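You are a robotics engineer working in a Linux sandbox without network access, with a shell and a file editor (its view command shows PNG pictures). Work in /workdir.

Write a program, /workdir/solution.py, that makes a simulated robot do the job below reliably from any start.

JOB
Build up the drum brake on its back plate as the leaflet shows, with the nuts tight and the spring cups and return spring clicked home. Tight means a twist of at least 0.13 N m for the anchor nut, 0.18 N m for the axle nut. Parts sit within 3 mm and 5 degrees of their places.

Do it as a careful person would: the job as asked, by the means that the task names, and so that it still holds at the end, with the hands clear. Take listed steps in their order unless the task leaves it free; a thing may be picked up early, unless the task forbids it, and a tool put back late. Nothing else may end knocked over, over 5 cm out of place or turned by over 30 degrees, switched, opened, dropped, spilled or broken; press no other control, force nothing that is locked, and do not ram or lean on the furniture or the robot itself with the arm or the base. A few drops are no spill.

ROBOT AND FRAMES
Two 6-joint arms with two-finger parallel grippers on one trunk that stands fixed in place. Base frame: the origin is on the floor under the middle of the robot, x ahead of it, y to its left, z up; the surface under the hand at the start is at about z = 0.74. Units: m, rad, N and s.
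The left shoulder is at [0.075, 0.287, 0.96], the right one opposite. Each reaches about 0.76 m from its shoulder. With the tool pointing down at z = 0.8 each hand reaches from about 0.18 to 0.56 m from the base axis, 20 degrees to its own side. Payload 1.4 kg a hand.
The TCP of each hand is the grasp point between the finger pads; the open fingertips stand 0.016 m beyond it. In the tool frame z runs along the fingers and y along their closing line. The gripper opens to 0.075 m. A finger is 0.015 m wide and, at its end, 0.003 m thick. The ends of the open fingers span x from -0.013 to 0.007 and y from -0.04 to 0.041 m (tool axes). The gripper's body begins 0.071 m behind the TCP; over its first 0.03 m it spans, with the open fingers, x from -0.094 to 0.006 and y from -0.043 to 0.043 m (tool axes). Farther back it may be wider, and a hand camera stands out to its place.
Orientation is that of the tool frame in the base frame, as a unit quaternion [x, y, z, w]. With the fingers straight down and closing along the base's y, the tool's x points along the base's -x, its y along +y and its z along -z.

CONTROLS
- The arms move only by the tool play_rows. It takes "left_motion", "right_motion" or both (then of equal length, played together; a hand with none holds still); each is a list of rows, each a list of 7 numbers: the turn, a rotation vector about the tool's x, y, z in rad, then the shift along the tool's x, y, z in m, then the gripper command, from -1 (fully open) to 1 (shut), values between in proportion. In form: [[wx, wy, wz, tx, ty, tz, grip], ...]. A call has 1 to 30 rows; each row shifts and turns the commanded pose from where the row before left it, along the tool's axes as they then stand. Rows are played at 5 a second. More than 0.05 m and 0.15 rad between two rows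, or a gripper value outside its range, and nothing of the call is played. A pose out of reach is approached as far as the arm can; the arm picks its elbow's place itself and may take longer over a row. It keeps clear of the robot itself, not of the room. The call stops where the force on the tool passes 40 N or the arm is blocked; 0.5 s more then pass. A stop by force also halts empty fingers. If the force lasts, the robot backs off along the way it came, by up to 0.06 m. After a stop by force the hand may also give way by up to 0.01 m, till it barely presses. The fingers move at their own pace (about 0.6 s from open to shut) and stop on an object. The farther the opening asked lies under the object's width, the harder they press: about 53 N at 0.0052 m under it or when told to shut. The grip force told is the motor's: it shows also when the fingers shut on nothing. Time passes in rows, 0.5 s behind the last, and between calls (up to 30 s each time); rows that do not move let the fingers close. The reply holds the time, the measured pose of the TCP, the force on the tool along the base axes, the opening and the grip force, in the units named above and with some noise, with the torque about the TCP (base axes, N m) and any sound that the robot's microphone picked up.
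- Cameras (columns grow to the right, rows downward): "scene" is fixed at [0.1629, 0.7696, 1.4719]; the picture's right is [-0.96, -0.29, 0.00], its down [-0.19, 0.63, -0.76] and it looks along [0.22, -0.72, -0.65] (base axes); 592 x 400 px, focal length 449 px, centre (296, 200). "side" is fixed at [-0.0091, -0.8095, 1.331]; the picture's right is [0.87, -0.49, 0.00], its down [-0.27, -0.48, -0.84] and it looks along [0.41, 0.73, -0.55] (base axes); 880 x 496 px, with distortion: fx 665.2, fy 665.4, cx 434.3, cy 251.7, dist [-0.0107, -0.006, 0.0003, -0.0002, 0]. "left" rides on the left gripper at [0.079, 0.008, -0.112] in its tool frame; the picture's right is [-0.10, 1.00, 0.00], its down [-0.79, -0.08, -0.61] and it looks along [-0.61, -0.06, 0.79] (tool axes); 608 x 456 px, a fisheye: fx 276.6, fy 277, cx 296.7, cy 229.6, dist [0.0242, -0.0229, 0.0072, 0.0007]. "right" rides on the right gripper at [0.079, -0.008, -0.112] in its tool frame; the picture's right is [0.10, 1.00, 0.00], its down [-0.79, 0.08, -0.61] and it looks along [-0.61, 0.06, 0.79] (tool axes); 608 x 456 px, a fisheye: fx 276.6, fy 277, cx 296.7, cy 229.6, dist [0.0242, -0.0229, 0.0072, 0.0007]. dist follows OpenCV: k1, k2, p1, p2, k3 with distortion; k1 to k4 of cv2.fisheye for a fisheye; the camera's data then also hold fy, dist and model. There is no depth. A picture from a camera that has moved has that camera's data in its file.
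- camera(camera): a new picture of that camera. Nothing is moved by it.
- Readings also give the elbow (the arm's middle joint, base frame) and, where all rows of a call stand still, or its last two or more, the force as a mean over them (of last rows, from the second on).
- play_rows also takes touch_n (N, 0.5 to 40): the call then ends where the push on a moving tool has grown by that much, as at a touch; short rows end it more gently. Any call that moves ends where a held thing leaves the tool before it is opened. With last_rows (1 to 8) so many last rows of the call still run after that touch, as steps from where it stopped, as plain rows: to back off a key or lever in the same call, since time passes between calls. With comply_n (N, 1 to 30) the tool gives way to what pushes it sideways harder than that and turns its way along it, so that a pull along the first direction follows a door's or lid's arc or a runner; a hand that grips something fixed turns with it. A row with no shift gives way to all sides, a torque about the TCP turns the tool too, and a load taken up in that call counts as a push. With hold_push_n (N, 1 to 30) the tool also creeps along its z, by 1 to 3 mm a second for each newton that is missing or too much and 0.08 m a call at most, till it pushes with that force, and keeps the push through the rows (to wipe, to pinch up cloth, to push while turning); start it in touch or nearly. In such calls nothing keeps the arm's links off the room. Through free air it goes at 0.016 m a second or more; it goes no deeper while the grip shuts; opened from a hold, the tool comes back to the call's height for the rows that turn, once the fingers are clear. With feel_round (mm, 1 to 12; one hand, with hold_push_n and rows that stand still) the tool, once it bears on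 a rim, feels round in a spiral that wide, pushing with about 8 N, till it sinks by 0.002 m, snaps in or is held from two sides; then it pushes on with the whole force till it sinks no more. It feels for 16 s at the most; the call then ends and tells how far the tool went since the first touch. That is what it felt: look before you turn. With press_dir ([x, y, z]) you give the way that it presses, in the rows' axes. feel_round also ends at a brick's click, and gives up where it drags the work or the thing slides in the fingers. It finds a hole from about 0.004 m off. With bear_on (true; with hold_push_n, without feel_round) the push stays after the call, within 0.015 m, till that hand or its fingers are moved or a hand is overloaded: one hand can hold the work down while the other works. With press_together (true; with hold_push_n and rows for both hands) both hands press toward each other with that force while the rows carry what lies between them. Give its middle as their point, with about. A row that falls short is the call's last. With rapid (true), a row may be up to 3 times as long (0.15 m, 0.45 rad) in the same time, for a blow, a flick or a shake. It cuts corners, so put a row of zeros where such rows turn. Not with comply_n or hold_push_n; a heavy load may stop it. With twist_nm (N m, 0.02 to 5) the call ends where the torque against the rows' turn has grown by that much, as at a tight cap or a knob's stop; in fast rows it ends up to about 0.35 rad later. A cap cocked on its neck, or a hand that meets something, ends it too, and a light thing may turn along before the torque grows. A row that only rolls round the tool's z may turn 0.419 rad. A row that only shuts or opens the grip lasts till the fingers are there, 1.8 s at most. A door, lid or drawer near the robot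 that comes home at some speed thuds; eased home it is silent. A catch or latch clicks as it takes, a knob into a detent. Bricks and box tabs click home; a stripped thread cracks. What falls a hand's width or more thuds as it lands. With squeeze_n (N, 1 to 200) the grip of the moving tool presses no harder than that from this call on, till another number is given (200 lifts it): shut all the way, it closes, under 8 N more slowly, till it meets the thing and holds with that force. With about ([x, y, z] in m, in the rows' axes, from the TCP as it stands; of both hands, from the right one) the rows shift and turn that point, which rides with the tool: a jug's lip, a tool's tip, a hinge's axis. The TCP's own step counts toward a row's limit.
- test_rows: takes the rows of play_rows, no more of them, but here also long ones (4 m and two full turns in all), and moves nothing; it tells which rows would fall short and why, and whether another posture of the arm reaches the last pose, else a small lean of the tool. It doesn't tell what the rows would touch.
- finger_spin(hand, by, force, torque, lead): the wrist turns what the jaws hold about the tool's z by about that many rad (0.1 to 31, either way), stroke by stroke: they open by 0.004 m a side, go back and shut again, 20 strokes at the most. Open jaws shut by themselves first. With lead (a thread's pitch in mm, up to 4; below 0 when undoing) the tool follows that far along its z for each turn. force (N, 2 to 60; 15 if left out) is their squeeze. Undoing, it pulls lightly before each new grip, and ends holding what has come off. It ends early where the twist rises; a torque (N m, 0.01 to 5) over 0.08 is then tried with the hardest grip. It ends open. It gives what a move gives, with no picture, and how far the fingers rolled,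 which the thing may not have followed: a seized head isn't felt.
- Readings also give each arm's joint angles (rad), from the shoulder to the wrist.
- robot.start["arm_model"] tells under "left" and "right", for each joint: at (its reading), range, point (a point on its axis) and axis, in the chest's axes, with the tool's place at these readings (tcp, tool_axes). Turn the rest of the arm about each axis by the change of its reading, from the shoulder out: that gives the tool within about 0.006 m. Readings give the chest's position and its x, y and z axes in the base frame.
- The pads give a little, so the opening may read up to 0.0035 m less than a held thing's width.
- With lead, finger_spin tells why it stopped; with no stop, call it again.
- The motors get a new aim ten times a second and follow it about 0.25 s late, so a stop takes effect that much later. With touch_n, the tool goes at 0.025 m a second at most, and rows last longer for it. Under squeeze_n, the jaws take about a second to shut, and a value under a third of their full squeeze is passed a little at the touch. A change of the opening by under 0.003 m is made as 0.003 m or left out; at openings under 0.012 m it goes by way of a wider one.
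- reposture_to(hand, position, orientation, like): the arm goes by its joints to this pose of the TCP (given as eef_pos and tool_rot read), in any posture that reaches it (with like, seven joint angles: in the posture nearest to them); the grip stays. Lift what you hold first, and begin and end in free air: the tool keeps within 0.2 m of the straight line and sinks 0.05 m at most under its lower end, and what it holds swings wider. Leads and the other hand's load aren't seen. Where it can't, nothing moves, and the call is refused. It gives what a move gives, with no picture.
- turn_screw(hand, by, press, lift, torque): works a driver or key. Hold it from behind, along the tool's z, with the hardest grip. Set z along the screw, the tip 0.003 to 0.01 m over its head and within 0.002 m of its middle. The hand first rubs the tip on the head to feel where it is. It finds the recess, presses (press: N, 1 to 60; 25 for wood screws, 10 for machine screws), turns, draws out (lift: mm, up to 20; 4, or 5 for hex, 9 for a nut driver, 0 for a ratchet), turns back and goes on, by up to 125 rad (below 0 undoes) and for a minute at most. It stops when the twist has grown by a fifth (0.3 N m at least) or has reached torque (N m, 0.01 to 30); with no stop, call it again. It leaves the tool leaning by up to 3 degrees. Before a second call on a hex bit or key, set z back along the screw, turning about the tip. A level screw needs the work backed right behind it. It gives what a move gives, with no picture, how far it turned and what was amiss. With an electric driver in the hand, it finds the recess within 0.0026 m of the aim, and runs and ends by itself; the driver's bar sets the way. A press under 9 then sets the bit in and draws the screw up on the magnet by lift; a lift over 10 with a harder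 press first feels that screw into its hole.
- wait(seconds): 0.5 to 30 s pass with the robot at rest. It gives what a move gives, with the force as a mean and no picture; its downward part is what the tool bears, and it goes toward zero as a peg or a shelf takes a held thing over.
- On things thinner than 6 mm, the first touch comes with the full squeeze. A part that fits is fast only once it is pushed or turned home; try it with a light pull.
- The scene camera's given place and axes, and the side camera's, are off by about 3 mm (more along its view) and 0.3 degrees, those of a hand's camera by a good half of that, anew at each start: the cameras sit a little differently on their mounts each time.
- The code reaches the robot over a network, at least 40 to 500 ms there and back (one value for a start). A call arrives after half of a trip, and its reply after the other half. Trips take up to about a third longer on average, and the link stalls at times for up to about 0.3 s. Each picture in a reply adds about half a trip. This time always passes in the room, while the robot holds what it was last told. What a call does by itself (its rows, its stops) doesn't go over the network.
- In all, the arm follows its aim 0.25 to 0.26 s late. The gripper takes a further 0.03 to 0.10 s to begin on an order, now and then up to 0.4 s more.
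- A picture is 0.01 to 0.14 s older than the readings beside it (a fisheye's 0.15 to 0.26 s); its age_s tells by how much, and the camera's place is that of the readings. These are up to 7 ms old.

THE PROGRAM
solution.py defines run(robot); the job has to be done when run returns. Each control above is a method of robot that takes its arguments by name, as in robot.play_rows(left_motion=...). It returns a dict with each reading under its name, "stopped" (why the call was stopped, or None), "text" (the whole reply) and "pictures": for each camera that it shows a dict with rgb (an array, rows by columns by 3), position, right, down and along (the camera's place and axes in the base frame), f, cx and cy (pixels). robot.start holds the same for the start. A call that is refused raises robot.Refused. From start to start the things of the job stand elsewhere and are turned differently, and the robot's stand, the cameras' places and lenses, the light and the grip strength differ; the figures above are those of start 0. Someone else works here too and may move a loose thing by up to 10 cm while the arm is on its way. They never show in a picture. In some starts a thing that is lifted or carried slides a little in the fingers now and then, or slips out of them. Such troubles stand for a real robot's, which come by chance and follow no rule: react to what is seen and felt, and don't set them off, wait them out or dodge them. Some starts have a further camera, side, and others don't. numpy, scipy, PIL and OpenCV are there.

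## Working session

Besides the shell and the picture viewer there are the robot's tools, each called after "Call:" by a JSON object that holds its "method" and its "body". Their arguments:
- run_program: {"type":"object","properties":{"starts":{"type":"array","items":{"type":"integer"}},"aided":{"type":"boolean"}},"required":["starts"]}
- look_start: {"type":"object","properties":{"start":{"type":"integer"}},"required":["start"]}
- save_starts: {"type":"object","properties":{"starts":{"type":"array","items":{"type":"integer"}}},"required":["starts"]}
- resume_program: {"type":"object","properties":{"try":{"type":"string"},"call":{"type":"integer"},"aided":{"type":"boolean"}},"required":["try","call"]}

Start 0 reads:
time_s: 0.0
left_eef_pos: [0.252, 0.107, 1.0247]
left_tool_rot: [0.007, 1.0, 0.0, 0.002]
left_contact_force: [-0.8, -0.2, -1.1]
left_wrist_torque: [-0.01, -0.02, 0.0]
left_grip_width: 0.0751
left_finger_force: 0.0
left_joint angles: [0.689, 0.14, 0.0, 1.497, 1.503, 1.573, 0.675]
left_elbow: [0.104, 0.264, 1.2212]
right_eef_pos: [0.2952, -0.1519, 1.0251]
right_tool_rot: [-0.007, 1.0, 0.007, -0.002]
right_contact_force: [0.2, 0.7, 1.0]
right_wrist_torque: [-0.03, 0.0, 0.0]
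right_grip_width: 0.0751
right_finger_force: 0.0
right_joint angles: [0.482, 0.182, 0.0, 1.449, 1.51, 1.557, 0.468]
right_elbow: [0.1201, -0.2689, 1.22]
chest position: [0.0001, -0.0001, 0.96]
chest axes: [[1.0, 0.0004, 0.0], [-0.0004, 1.0, 0.0], [0.0, 0.0, 1.0]]
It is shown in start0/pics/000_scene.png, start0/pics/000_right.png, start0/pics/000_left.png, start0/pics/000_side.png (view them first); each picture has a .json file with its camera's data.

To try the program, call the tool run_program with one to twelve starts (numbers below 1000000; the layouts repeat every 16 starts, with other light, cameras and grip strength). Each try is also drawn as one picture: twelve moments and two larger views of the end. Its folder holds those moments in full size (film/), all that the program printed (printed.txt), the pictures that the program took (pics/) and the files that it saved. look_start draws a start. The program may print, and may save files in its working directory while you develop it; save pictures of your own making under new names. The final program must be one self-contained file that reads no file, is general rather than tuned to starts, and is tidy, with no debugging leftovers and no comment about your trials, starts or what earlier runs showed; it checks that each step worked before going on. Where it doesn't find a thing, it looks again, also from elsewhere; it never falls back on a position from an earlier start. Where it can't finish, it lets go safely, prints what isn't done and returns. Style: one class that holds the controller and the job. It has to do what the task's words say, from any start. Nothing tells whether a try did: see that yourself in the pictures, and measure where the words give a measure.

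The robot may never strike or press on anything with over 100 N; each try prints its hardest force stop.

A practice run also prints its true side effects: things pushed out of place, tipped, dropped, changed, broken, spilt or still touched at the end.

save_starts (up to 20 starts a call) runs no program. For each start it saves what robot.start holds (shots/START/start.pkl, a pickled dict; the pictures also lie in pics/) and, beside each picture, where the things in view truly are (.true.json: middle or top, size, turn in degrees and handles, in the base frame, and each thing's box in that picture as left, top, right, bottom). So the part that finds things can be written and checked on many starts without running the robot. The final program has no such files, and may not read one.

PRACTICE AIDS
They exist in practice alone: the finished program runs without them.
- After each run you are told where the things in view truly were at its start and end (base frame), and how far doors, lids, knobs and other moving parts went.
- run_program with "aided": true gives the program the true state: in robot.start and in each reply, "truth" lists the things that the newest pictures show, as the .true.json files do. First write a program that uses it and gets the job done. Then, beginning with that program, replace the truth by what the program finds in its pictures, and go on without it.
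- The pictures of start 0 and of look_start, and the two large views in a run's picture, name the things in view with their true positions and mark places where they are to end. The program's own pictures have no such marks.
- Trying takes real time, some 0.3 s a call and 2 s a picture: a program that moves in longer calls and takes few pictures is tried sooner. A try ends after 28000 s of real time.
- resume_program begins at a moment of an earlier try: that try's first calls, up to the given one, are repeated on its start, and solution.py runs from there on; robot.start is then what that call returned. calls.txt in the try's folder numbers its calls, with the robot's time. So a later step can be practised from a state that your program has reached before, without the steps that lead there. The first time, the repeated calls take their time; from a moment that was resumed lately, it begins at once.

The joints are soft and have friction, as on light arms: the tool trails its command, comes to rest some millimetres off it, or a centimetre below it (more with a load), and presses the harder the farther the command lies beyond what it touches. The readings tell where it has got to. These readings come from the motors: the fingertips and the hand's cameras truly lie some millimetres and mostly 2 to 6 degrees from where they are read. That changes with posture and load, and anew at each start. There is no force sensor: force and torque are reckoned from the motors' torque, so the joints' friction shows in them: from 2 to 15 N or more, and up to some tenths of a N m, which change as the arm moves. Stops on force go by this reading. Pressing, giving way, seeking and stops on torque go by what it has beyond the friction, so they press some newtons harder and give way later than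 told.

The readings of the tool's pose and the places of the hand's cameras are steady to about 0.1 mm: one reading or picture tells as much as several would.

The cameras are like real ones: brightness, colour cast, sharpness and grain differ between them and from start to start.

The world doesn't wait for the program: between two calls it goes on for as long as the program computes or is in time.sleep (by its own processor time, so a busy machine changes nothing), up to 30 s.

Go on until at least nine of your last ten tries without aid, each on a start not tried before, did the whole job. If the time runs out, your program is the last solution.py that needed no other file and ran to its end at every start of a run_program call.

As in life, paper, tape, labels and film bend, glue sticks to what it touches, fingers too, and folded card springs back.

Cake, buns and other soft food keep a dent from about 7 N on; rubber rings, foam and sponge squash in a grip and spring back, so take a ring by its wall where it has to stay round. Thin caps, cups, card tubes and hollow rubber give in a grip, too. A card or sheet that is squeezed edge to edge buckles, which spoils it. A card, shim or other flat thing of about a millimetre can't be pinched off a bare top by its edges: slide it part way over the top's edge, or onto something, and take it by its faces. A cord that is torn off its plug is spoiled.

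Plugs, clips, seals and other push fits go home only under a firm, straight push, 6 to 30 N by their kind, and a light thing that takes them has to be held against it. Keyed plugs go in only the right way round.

```bash
cd /workdir; ls -laR . | head -60; nproc; free -g; python3 -c "import sys, numpy, scipy, cv2, PIL; print(sys.version, numpy.__version__, scipy.__version__, cv2.__version__, PIL.__version__)"; pip list 2>/dev/null
```

```text
.:
total 16
drwxr-xr-x  4 agent agent 4096 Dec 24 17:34 .
drwxr-xr-x 22 root  root  4096 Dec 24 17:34 ..
drwxr-xr-x  2 agent agent 4096 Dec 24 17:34 pics
drwxr-xr-x  3 agent agent 4096 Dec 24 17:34 start0

./pics:
total 8
drwxr-xr-x 2 agent agent 4096 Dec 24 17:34 .
drwxr-xr-x 4 agent agent 4096 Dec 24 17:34 ..

./start0:
total 12
drwxr-xr-x 3 agent agent 4096 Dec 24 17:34 .
drwxr-xr-x 4 agent agent 4096 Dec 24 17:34 ..
drwxr-xr-x 2 agent agent 4096 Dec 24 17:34 pics

./start0/pics:
total 1908
drwxr-xr-x 2 agent agent   4096 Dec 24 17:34 .
drwxr-xr-x 3 agent agent   4096 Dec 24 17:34 ..
-rw-r--r-- 1 agent agent    274 Jan  1  1970 000_left.json
-rw-r--r-- 1 agent agent 440966 Jan  1  1970 000_left.png
-rw-r--r-- 1 agent agent    274 Jan  1  1970 000_right.json
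-rw-r--r-- 1 agent agent 386135 Jan  1  1970 000_right.png
-rw-r--r-- 1 agent agent    199 Jan  1  1970 000_scene.json
-rw-r--r-- 1 agent agent 388395 Jan  1  1970 000_scene.png
-rw-r--r-- 1 agent agent    278 Jan  1  1970 000_side.json
-rw-r--r-- 1 agent agent 707645 Jan  1  1970 000_side.png
2
               total        used        free      shared  buff/cache   available
Mem:               3           0           3           0           0           3
Swap:              0           0           0
3.13.15 (main, Aug  5 2026, 12:25:43) [GCC 15.3.0] 2.3.5 1.16.1 4.12.0 12.3.0
```

View /workdir/start0/pics/000_scene.png

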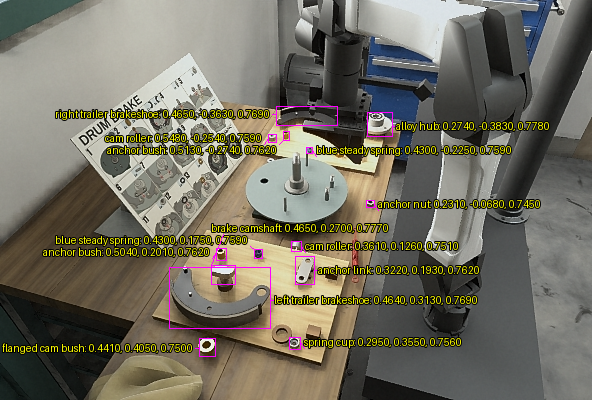

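View /workdir/start0/pics/000_side.png

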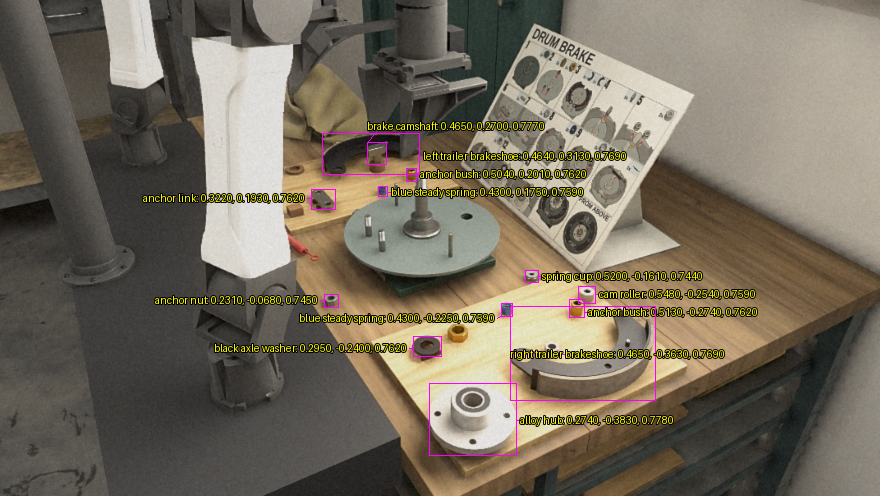

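View /workdir/start0/pics/000_left.png

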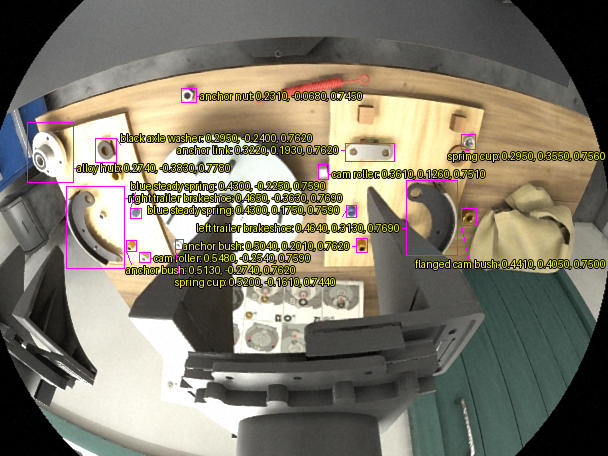

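View /workdir/start0/pics/000_right.png

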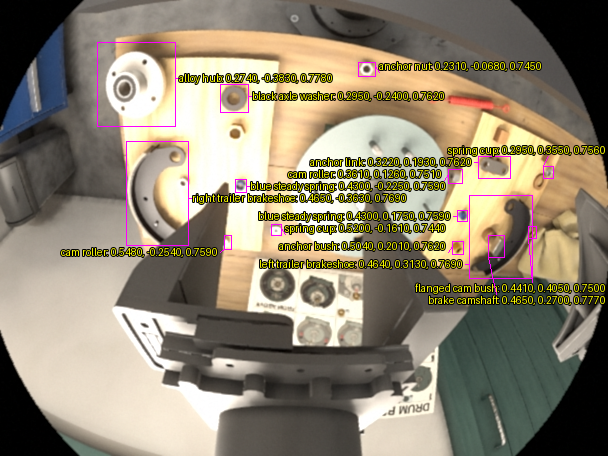

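Call:
{"method": "save_starts", "body": {"starts": [0,1,2,3,4,5,6,7,8,9,10,11,12,13,14,15]}}

```text
shots/0: start.pkl, pics/000_scene.true.json, pics/000_right.true.json, pics/000_left.true.json, pics/000_side.true.json
shots/1: start.pkl, pics/000_scene.true.json, pics/000_right.true.json, pics/000_left.true.json, pics/000_side.true.json
shots/2: start.pkl, pics/000_scene.true.json, pics/000_right.true.json, pics/000_left.true.json, pics/000_side.true.json
shots/3: start.pkl, pics/000_scene.true.json, pics/000_right.true.json, pics/000_left.true.json, pics/000_side.true.json
shots/4: start.pkl, pics/000_scene.true.json, pics/000_right.true.json, pics/000_left.true.json, pics/000_side.true.json
shots/5: start.pkl, pics/000_scene.true.json, pics/000_right.true.json, pics/000_left.true.json, pics/000_side.true.json
shots/6: start.pkl, pics/000_scene.true.json, pics/000_right.true.json, pics/000_left.true.json, pics/000_side.true.json
shots/7: start.pkl, pics/000_scene.true.json, pics/000_right.true.json, pics/000_left.true.json, pics/000_side.true.json
shots/8: start.pkl, pics/000_scene.true.json, pics/000_right.true.json, pics/000_left.true.json, pics/000_side.true.json
shots/9: start.pkl, pics/000_scene.true.json, pics/000_right.true.json, pics/000_left.true.json, pics/000_side.true.json
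shots/10: start.pkl, pics/000_scene.true.json, pics/000_right.true.json, pics/000_left.true.json, pics/000_side.true.json
shots/11: start.pkl, pics/000_scene.true.json, pics/000_right.true.json, pics/000_left.true.json, pics/000_side.true.json
shots/12: start.pkl, pics/000_scene.true.json, pics/000_right.true.json, pics/000_left.true.json, pics/000_side.true.json
shots/13: start.pkl, pics/000_scene.true.json, pics/000_right.true.json, pics/000_left.true.json, pics/000_side.true.json
shots/14: start.pkl, pics/000_scene.true.json, pics/000_right.true.json, pics/000_left.true.json, pics/000_side.true.json
shots/15: start.pkl, pics/000_scene.true.json, pics/000_right.true.json, pics/000_left.true.json, pics/000_side.true.json
```

```bash
cd /workdir; cat shots/0/pics/000_scene.true.json; echo; python3 -c "
import pickle
s=pickle.load(open('shots/0/start.pkl','rb'))
for k,v in s.items():
    if k=='pictures':
        for c,p in v.items():
            print(c,{kk:(vv if kk!='rgb' else vv.shape) for kk,vv in p.items()})
    else: print(k,':',v)
"; ls shots/*/pics/*side.png
```

```text
{"time_s": 0.0, "things": [{"name": "anchor bush", "centre": [0.504, 0.201, 0.762], "size": [0.017, 0.017, 0.019], "yaw": -19.0, "tilt": 0, "foot_top_z": [0.752, 0.771], "box": [216, 248, 226, 260]}, {"name": "left trailer brakeshoe", "centre": [0.464, 0.313, 0.769], "size": [0.108, 0.193, 0.034], "yaw": -90.0, "tilt": 0, "foot_top_z": [0.752, 0.786], "box": [169, 267, 270, 328]}, {"name": "cam roller", "centre": [0.361, 0.126, 0.751], "size": [0.021, 0.021, 0.014], "yaw": 5.0, "tilt": 90, "foot_top_z": [0.739, 0.762], "box": [291, 241, 301, 251]}, {"name": "blue steady spring", "centre": [0.43, 0.175, 0.759], "size": [0.016, 0.015, 0.014], "yaw": -90.0, "tilt": 0, "foot_top_z": [0.752, 0.766],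 "box": [254, 249, 262, 258]}, {"name": "anchor bush", "centre": [0.513, -0.274, 0.762], "size": [0.017, 0.017, 0.019], "yaw": 94.0, "tilt": 0, "foot_top_z": [0.752, 0.771], "box": [283, 131, 289, 140]}, {"name": "right trailer brakeshoe", "centre": [0.465, -0.363, 0.769], "size": [0.108, 0.193, 0.034], "yaw": -90.0, "tilt": 0, "foot_top_z": [0.752, 0.786], "box": [276, 106, 337, 125]}, {"name": "cam roller", "centre": [0.548, -0.254, 0.759], "size": [0.021, 0.021, 0.014], "yaw": 8.0, "tilt": 0, "foot_top_z": [0.752, 0.766], "box": [268, 134, 276, 142]}, {"name": "blue steady spring", "centre": [0.43, -0.225, 0.759], "size": [0.016, 0.015, 0.014], "yaw": -90.0, "tilt": 0, "foot_top_z": [0.752, 0.766], "box": [306, 147, 312, 153]}, {"name": "flanged cam bush", "centre": [0.441, 0.405, 0.75], "size": [0.028, 0.028, 0.021], "yaw": -48.0, "tilt": 0, "foot_top_z": [0.74, 0.761], "box": [199, 338, 215, 356]}, {"name": "brake camshaft", "centre": [0.465, 0.27, 0.777], "size": [0.019, 0.042, 0.05], "yaw": -90.0, "tilt": 0, "foot_top_z": [0.752, 0.802], "box": [211, 265, 235, 284]}, {"name": "anchor link", "centre": [0.322, 0.193, 0.762], "size": [0.072, 0.024, 0.005], "yaw": -90.0, "tilt": 0, "foot_top_z": [0.76, 0.765], "box": [295, 256, 314, 284]}, {"name": "alloy hub", "centre": [0.274, -0.383, 0.778], "size": [0.096, 0.096, 0.052], "yaw": -166.0, "tilt": 0, "foot_top_z": [0.752, 0.804], "box": [367, 112, 392, 136]}, {"name": "black axle washer", "centre": [0.295, -0.24, 0.762], "size": [0.036, 0.036, 0.004], "yaw": -90.0, "tilt": 0, "foot_top_z": [0.76, 0.764]}, {"name": "spring cup", "centre": [0.295, 0.355, 0.756], "size": [0.019, 0.019, 0.009], "yaw": 170.0, "tilt": 0, "foot_top_z": [0.752, 0.761], "box": [289, 337, 300, 349]}, {"name": "anchor nut", "centre": [0.231, -0.068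, 0.745], "size": [0.017, 0.02, 0.01], "yaw": -168.0, "tilt": 0, "foot_top_z": [0.74, 0.75], "box": [366, 200, 374, 207]}, {"name": "spring cup", "centre": [0.52, -0.161, 0.744], "size": [0.019, 0.019, 0.009], "yaw": 62.0, "tilt": 180, "foot_top_z": [0.74, 0.749]}]}
stopped : None
text : time_s: 0.0
left_eef_pos: [0.252, 0.107, 1.0247]
left_tool_rot: [0.007, 1.0, 0.0, 0.002]
left_contact_force: [-0.8, -0.2, -1.1]
left_wrist_torque: [-0.01, -0.02, 0.0]
left_grip_width: 0.0751
left_finger_force: 0.0
left_joint angles: [0.689, 0.14, 0.0, 1.497, 1.503, 1.573, 0.675]
left_elbow: [0.104, 0.264, 1.2212]
right_eef_pos: [0.2952, -0.1519, 1.0251]
right_tool_rot: [-0.007, 1.0, 0.007, -0.002]
right_contact_force: [0.2, 0.7, 1.0]
right_wrist_torque: [-0.03, 0.0, 0.0]
right_grip_width: 0.0751
right_finger_force: 0.0
right_joint angles: [0.482, 0.182, 0.0, 1.449, 1.51, 1.557, 0.468]
right_elbow: [0.1201, -0.2689, 1.22]
chest position: [0.0001, -0.0001, 0.96]
chest axes: [[1.0, 0.0004, 0.0], [-0.0004, 1.0, 0.0], [0.0, 0.0, 1.0]]
time_s : 0.0
left_eef_pos : [0.252, 0.107, 1.0247]
left_tool_rot : [0.007, 1.0, 0.0, 0.002]
left_contact_force : [-0.8, -0.2, -1.1]
left_wrist_torque : [-0.01, -0.02, 0.0]
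left_grip_width : 0.0751
left_finger_force : 0.0
left_joint angles : [0.689, 0.14, 0.0, 1.497, 1.503, 1.573, 0.675]
left_elbow : [0.104, 0.264, 1.2212]
right_eef_pos : [0.2952, -0.1519, 1.0251]
right_tool_rot : [-0.007, 1.0, 0.007, -0.002]
right_contact_force : [0.2, 0.7, 1.0]
right_wrist_torque : [-0.03, 0.0, 0.0]
right_grip_width : 0.0751
right_finger_force : 0.0
right_joint angles : [0.482, 0.182, 0.0, 1.449, 1.51, 1.557, 0.468]
right_elbow : [0.1201, -0.2689, 1.22]
chest position : [0.0001, -0.0001, 0.96]
chest axes : [[1.0, 0.0004, 0.0], [-0.0004, 1.0, 0.0], [0.0, 0.0, 1.0]]
scene {'position': array([0.1629, 0.7696, 1.4719]), 'right': array([-0.9558, -0.2941,  0.    ]), 'down': array([-0.1925,  0.6255, -0.7561]), 'along': array([ 0.2224, -0.7227, -0.6544]), 'f': 449.2, 'cx': 296.0, 'cy': 200.0, 'age_s': 0.097, 'rgb': (400, 592, 3)}
right {'position': array([ 0.2174, -0.163 ,  1.1372]), 'right': array([-0.1117,  0.9936,  0.0154]), 'down': array([0.7885, 0.0792, 0.6099]), 'along': array([ 0.6048,  0.0803, -0.7923]), 'f': 276.6, 'cx': 296.7, 'cy': 229.6, 'fy': 277.0, 'dist': array([ 0.0242, -0.0229,  0.0072,  0.0007]), 'model': 'fisheye', 'age_s': 0.198, 'rgb': (456, 608, 3)}
left {'position': array([0.1732, 0.116 , 1.1357]), 'right': array([0.1113, 0.9938, 0.0023]), 'down': array([ 0.7846, -0.0893,  0.6134]), 'along': array([ 0.6098, -0.0665, -0.7897]), 'f': 276.6, 'cx': 296.7, 'cy': 229.6, 'fy': 277.0, 'dist': array([ 0.0242, -0.0229,  0.0072,  0.0007]), 'model': 'fisheye', 'age_s': 0.167, 'rgb': (456, 608, 3)}
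side {'position': array([-0.0091, -0.8095,  1.331 ]), 'right': array([ 0.8731, -0.4875,  0.    ]), 'down': array([-0.2672, -0.4787, -0.8363]), 'along': array([ 0.4077,  0.7302, -0.5482]), 'f': 665.2, 'cx': 434.3, 'cy': 251.7, 'fy': 665.4, 'dist': array([-0.0107, -0.006 ,  0.0003, -0.0002,  0.    ]), 'model': 'radial', 'age_s': 0.087, 'rgb': (496, 880, 3)}
arm_model : {'left': {'at': [0.68906, 0.1391, 0.0, 1.49837, 1.50255, 1.57307, 0.67474], 'range': [[-2.58309, 3.01942], [-1.53589, 2.05949], [0.0, 0.0], [0.03491, 3.05433], [-1.53589, 1.53589], [0.03491, 3.10669], [-2.05949, 2.05949]], 'point': [[0.06, 0.3, -0.0409], [0.0754, 0.2873, 0.0], [0.0754, 0.2873, 0.0], [0.1037, 0.264, 0.2615], [0.2954, 0.106, 0.305], [0.326, 0.0809, 0.2311], [0.2956, 0.106, 0.1957]], 'axis': [[0.0, 0.0, -1.0], [0.6358, 0.7719, 0.0], [0.0, 0.0, 0.0], [0.6358, 0.7719, 0.0], [0.6358, 0.7719, 0.0], [0.7719, -0.6358, 0.0016], [-0.0027, -0.0008, 1.0]], 'slides': [False, False, False, False, False, False, False], 'tcp': [0.252, 0.1067, 0.0646], 'tool_axes': [[-0.9999, 0.0143, -0.0027], [0.0143, 0.9999, 0.0008], [0.0027, 0.0008, -1.0]]}, 'right': {'at': [0.48171, 0.18099, 0.0, 1.44775, 1.50971, 1.55718, 0.46757], 'range': [[-2.58309, 3.01942], [-1.53589, 2.05949], [0.0, 0.0], [0.03491, 3.05433], [-1.53589, 1.53589], [0.03491, 3.10669], [-2.05949, 2.05949]], 'point': [[0.06, -0.3, -0.0409], [0.0777, -0.2907, 0.0], [0.0777, -0.2907, 0.0], [0.1198, -0.2687, 0.2597], [0.3397, -0.1538, 0.3054], [0.3749, -0.1354, 0.2315], [0.3398, -0.1532, 0.1961]], 'axis': [[0.0, 0.0, 1.0], [-0.4633, 0.8862, 0.0], [0.0, 0.0, 0.0], [-0.4633, 0.8862, 0.0], [-0.4633, 0.8862, 0.0], [-0.8862, -0.4633, -0.003], [-0.0036, 0.0134, -0.9999]], 'slides': [False, False, False, False, False, False, False], 'tcp': [0.2953, -0.1521, 0.0652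], 'tool_axes': [[-0.9999, -0.0143, 0.0034], [-0.0142, 0.9998, 0.0135], [-0.0036, 0.0134, -0.9999]]}}
shots/0/pics/000_side.png
shots/1/pics/000_side.png
shots/10/pics/000_side.png
shots/11/pics/000_side.png
shots/12/pics/000_side.png
shots/13/pics/000_side.png
shots/14/pics/000_side.png
shots/15/pics/000_side.png
shots/2/pics/000_side.png
shots/3/pics/000_side.png
shots/4/pics/000_side.png
shots/5/pics/000_side.png
shots/6/pics/000_side.png
shots/7/pics/000_side.png
shots/8/pics/000_side.png
shots/9/pics/000_side.png
```

View /workdir/shots/0/pics/000_side.png

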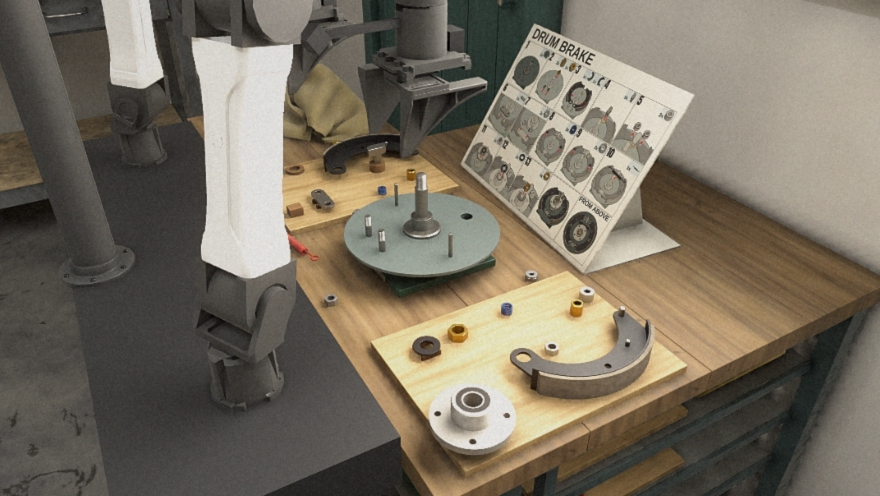

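```bash
cd /workdir; mkdir -p tmp tools; cat > tools/montage.py <<'E'
import sys, cv2, numpy as np
def montage(files, out, cols=2, scale=1.0, crop=None, label=True):
    ims=[]
    for f in files:
        im=cv2.imread(f) if isinstance(f,str) else f
        if crop: im=im[crop[1]:crop[3],crop[0]:crop[2]]
        im=cv2.resize(im,None,fx=scale,fy=scale,interpolation=cv2.INTER_CUBIC if scale>1 else cv2.INTER_AREA)
        if label and isinstance(f,str): cv2.putText(im,f[-34:],(3,14),cv2.FONT_HERSHEY_SIMPLEX,0.45,(0,255,255),1)
        ims.append(im)
    h=max(i.shape[0] for i in ims); w=max(i.shape[1] for i in ims)
    rows=(len(ims)+cols-1)//cols
    M=np.zeros((rows*h,cols*w,3),np.uint8)
    for k,im in enumerate(ims):
        M[(k//cols)*h:(k//cols)*h+im.shape[0],(k%cols)*w:(k%cols)*w+im.shape[1]]=im
    cv2.imwrite(out,M)
if __name__=='__main__':
    import argparse
    a=argparse.ArgumentParser(); a.add_argument('files',nargs='+'); a.add_argument('-o',default='/workdir/tmp/m.png'); a.add_argument('-c',type=int,default=2); a.add_argument('-s',type=float,default=1); a.add_argument('--crop',type=int,nargs=4)
    a=a.parse_args(); montage(a.files,a.o,a.c,a.s,a.crop)
E
python3 tools/montage.py shots/{1,2,3,4,5,6}/pics/000_side.png -c 2 -o tmp/m.png
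python3 - <<'E'
import json,glob
for s in range(16):
    T={}
    for f in glob.glob(f'/workdir/shots/{s}/pics/*.true.json'):
        for t in json.load(open(f))['things']:
            T[(t['name'],tuple(t['centre']))]=t
    print('---',s,len(T))
    if s<4:
      for k in sorted(T):
        t=T[k]; print('  ',t['name'],t['centre'],t['size'],t['yaw'],t['tilt'],t['foot_top_z'], {k:v for k,v in t.items() if k not in('name','centre','size','yaw','tilt','foot_top_z','box')})
E
```

```text
--- 0 16
   alloy hub [0.274, -0.383, 0.778] [0.096, 0.096, 0.052] -166.0 0 [0.752, 0.804] {}
   anchor bush [0.504, 0.201, 0.762] [0.017, 0.017, 0.019] -19.0 0 [0.752, 0.771] {}
   anchor bush [0.513, -0.274, 0.762] [0.017, 0.017, 0.019] 94.0 0 [0.752, 0.771] {}
   anchor link [0.322, 0.193, 0.762] [0.072, 0.024, 0.005] -90.0 0 [0.76, 0.765] {}
   anchor nut [0.231, -0.068, 0.745] [0.017, 0.02, 0.01] -168.0 0 [0.74, 0.75] {}
   black axle washer [0.295, -0.24, 0.762] [0.036, 0.036, 0.004] -90.0 0 [0.76, 0.764] {}
   blue steady spring [0.43, -0.225, 0.759] [0.016, 0.015, 0.014] -90.0 0 [0.752, 0.766] {}
   blue steady spring [0.43, 0.175, 0.759] [0.016, 0.015, 0.014] -90.0 0 [0.752, 0.766] {}
   brake camshaft [0.465, 0.27, 0.777] [0.019, 0.042, 0.05] -90.0 0 [0.752, 0.802] {}
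   cam roller [0.361, 0.126, 0.751] [0.021, 0.021, 0.014] 5.0 90 [0.739, 0.762] {}
   cam roller [0.548, -0.254, 0.759] [0.021, 0.021, 0.014] 8.0 0 [0.752, 0.766] {}
   flanged cam bush [0.441, 0.405, 0.75] [0.028, 0.028, 0.021] -48.0 0 [0.74, 0.761] {}
   left trailer brakeshoe [0.464, 0.313, 0.769] [0.108, 0.193, 0.034] -90.0 0 [0.752, 0.786] {}
   right trailer brakeshoe [0.465, -0.363, 0.769] [0.108, 0.193, 0.034] -90.0 0 [0.752, 0.786] {}
   spring cup [0.295, 0.355, 0.756] [0.019, 0.019, 0.009] 170.0 0 [0.752, 0.761] {}
   spring cup [0.52, -0.161, 0.744] [0.019, 0.019, 0.009] 62.0 180 [0.74, 0.749] {}
--- 1 16
   alloy hub [0.345, -0.365, 0.778] [0.096, 0.096, 0.052] -90.0 0 [0.752, 0.804] {}
   anchor bush [0.274, 0.209, 0.75] [0.017, 0.017, 0.019] -126.0 0 [0.74, 0.759] {}
   anchor bush [0.304, -0.116, 0.75] [0.017, 0.017, 0.019] 6.0 0 [0.74, 0.759] {}
   anchor link [0.372, 0.193, 0.762] [0.072, 0.024, 0.005] -90.0 0 [0.76, 0.765] {}
   anchor nut [0.299, 0.087, 0.745] [0.017, 0.02, 0.01] 20.0 0 [0.74, 0.75] {}
   black axle washer [0.345, -0.24, 0.762] [0.036, 0.036, 0.004] -90.0 0 [0.76, 0.764] {}
   blue steady spring [0.48, -0.225, 0.759] [0.016, 0.015, 0.014] -90.0 0 [0.752, 0.766] {}
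   blue steady spring [0.48, 0.175, 0.759] [0.016, 0.015, 0.014] -90.0 0 [0.752, 0.766] {}
   brake camshaft [0.435, 0.399, 0.765] [0.019, 0.042, 0.05] -55.0 0 [0.74, 0.79] {}
   cam roller [0.261, -0.298, 0.747] [0.021, 0.021, 0.014] 74.0 0 [0.74, 0.754] {}
   cam roller [0.513, 0.123, 0.747] [0.021, 0.021, 0.014] 142.0 0 [0.74, 0.754] {}
   flanged cam bush [0.371, 0.441, 0.75] [0.028, 0.028, 0.021] 110.0 0 [0.74, 0.761] {}
   left trailer brakeshoe [0.582, 0.321, 0.763] [0.108, 0.193, 0.034] -132.0 8 [0.736, 0.789] {}
   right trailer brakeshoe [0.515, -0.363, 0.769] [0.108, 0.193, 0.034] -90.0 0 [0.752, 0.786] {}
   spring cup [0.333, -0.199, 0.756] [0.019, 0.019, 0.009] 175.0 0 [0.752, 0.761] {}
   spring cup [0.438, 0.139, 0.756] [0.019, 0.019, 0.009] -113.0 0 [0.752, 0.761] {}
--- 2 16
   alloy hub [0.298, -0.358, 0.778] [0.096, 0.096, 0.052] -142.0 0 [0.752, 0.804] {}
   anchor bush [0.443, 0.123, 0.75] [0.017, 0.017, 0.019] 165.0 0 [0.74, 0.759] {}
   anchor bush [0.558, -0.161, 0.749] [0.017, 0.017, 0.019] 2.0 90 [0.736, 0.761] {}
   anchor link [0.372, 0.193, 0.762] [0.072, 0.024, 0.005] -90.0 0 [0.76, 0.765] {}
   anchor nut [0.424, 0.435, 0.745] [0.017, 0.02, 0.01] 58.0 0 [0.74, 0.75] {}
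   black axle washer [0.336, -0.245, 0.762] [0.036, 0.036, 0.004] -89.0 0 [0.76, 0.764] {}
   blue steady spring [0.471, -0.227, 0.759] [0.016, 0.015, 0.014] -89.0 0 [0.752, 0.766] {}
   blue steady spring [0.48, 0.175, 0.759] [0.016, 0.015, 0.014] -90.0 0 [0.752, 0.766] {}
   brake camshaft [0.363, 0.096, 0.749] [0.019, 0.042, 0.05] 91.0 86 [0.738, 0.76] {}
   cam roller [0.295, -0.127, 0.747] [0.021, 0.021, 0.014] 82.0 0 [0.74, 0.754] {}
   cam roller [0.562, 0.219, 0.759] [0.021, 0.021, 0.014] 7.0 0 [0.752, 0.766] {}
   flanged cam bush [0.503, 0.403, 0.75] [0.028, 0.028, 0.021] -118.0 0 [0.74, 0.761] {}
   left trailer brakeshoe [0.514, 0.313, 0.769] [0.108, 0.193, 0.034] -90.0 0 [0.752, 0.786] {}
   right trailer brakeshoe [0.509, -0.364, 0.769] [0.108, 0.193, 0.034] -89.0 0 [0.752, 0.786] {}
   spring cup [0.297, 0.237, 0.756] [0.019, 0.019, 0.009] 133.0 0 [0.752, 0.761] {}
   spring cup [0.384, -0.224, 0.756] [0.019, 0.019, 0.009] 151.0 0 [0.752, 0.761] {}
--- 3 16
   alloy hub [0.334, -0.41, 0.778] [0.096, 0.096, 0.052] -92.0 0 [0.752, 0.804] {}
   anchor bush [0.266, 0.177, 0.75] [0.017, 0.017, 0.019] -144.0 0 [0.74, 0.759] {}
   anchor bush [0.517, -0.248, 0.762] [0.017, 0.017, 0.019] -102.0 0 [0.752, 0.771] {}
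   anchor link [0.372, 0.143, 0.762] [0.072, 0.024, 0.005] -90.0 0 [0.76, 0.765] {}
   anchor nut [0.429, 0.07, 0.748] [0.017, 0.02, 0.01] -179.0 90 [0.736, 0.761] {}
   black axle washer [0.338, -0.286, 0.762] [0.036, 0.036, 0.004] -92.0 0 [0.76, 0.764] {}
   blue steady spring [0.474, -0.276, 0.759] [0.016, 0.015, 0.014] -92.0 0 [0.752, 0.766] {}
   blue steady spring [0.48, 0.125, 0.759] [0.016, 0.015, 0.014] -90.0 0 [0.752, 0.766] {}
   brake camshaft [0.384, 0.354, 0.765] [0.019, 0.042, 0.05] 26.0 0 [0.74, 0.79] {}
   cam roller [0.401, 0.21, 0.759] [0.021, 0.021, 0.014] -104.0 0 [0.752, 0.766] {}
   cam roller [0.586, -0.332, 0.759] [0.021, 0.021, 0.014] -105.0 0 [0.752, 0.766] {}
   flanged cam bush [0.28, 0.07, 0.75] [0.028, 0.028, 0.021] -28.0 0 [0.74, 0.761] {}
   left trailer brakeshoe [0.529, 0.269, 0.77] [0.108, 0.193, 0.034] -40.0 1 [0.751, 0.788] {}
   right trailer brakeshoe [0.503, -0.415, 0.769] [0.108, 0.193, 0.034] -92.0 0 [0.752, 0.786] {}
   spring cup [0.294, -0.144, 0.744] [0.019, 0.019, 0.009] 41.0 0 [0.74, 0.749] {}
   spring cup [0.577, 0.119, 0.756] [0.019, 0.019, 0.009] -174.0 0 [0.752, 0.761] {}
--- 4 16
--- 5 16
--- 6 16
--- 7 16
--- 8 16
--- 9 16
--- 10 16
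--- 11 16
--- 12 16
--- 13 16
--- 14 16
--- 15 16
```

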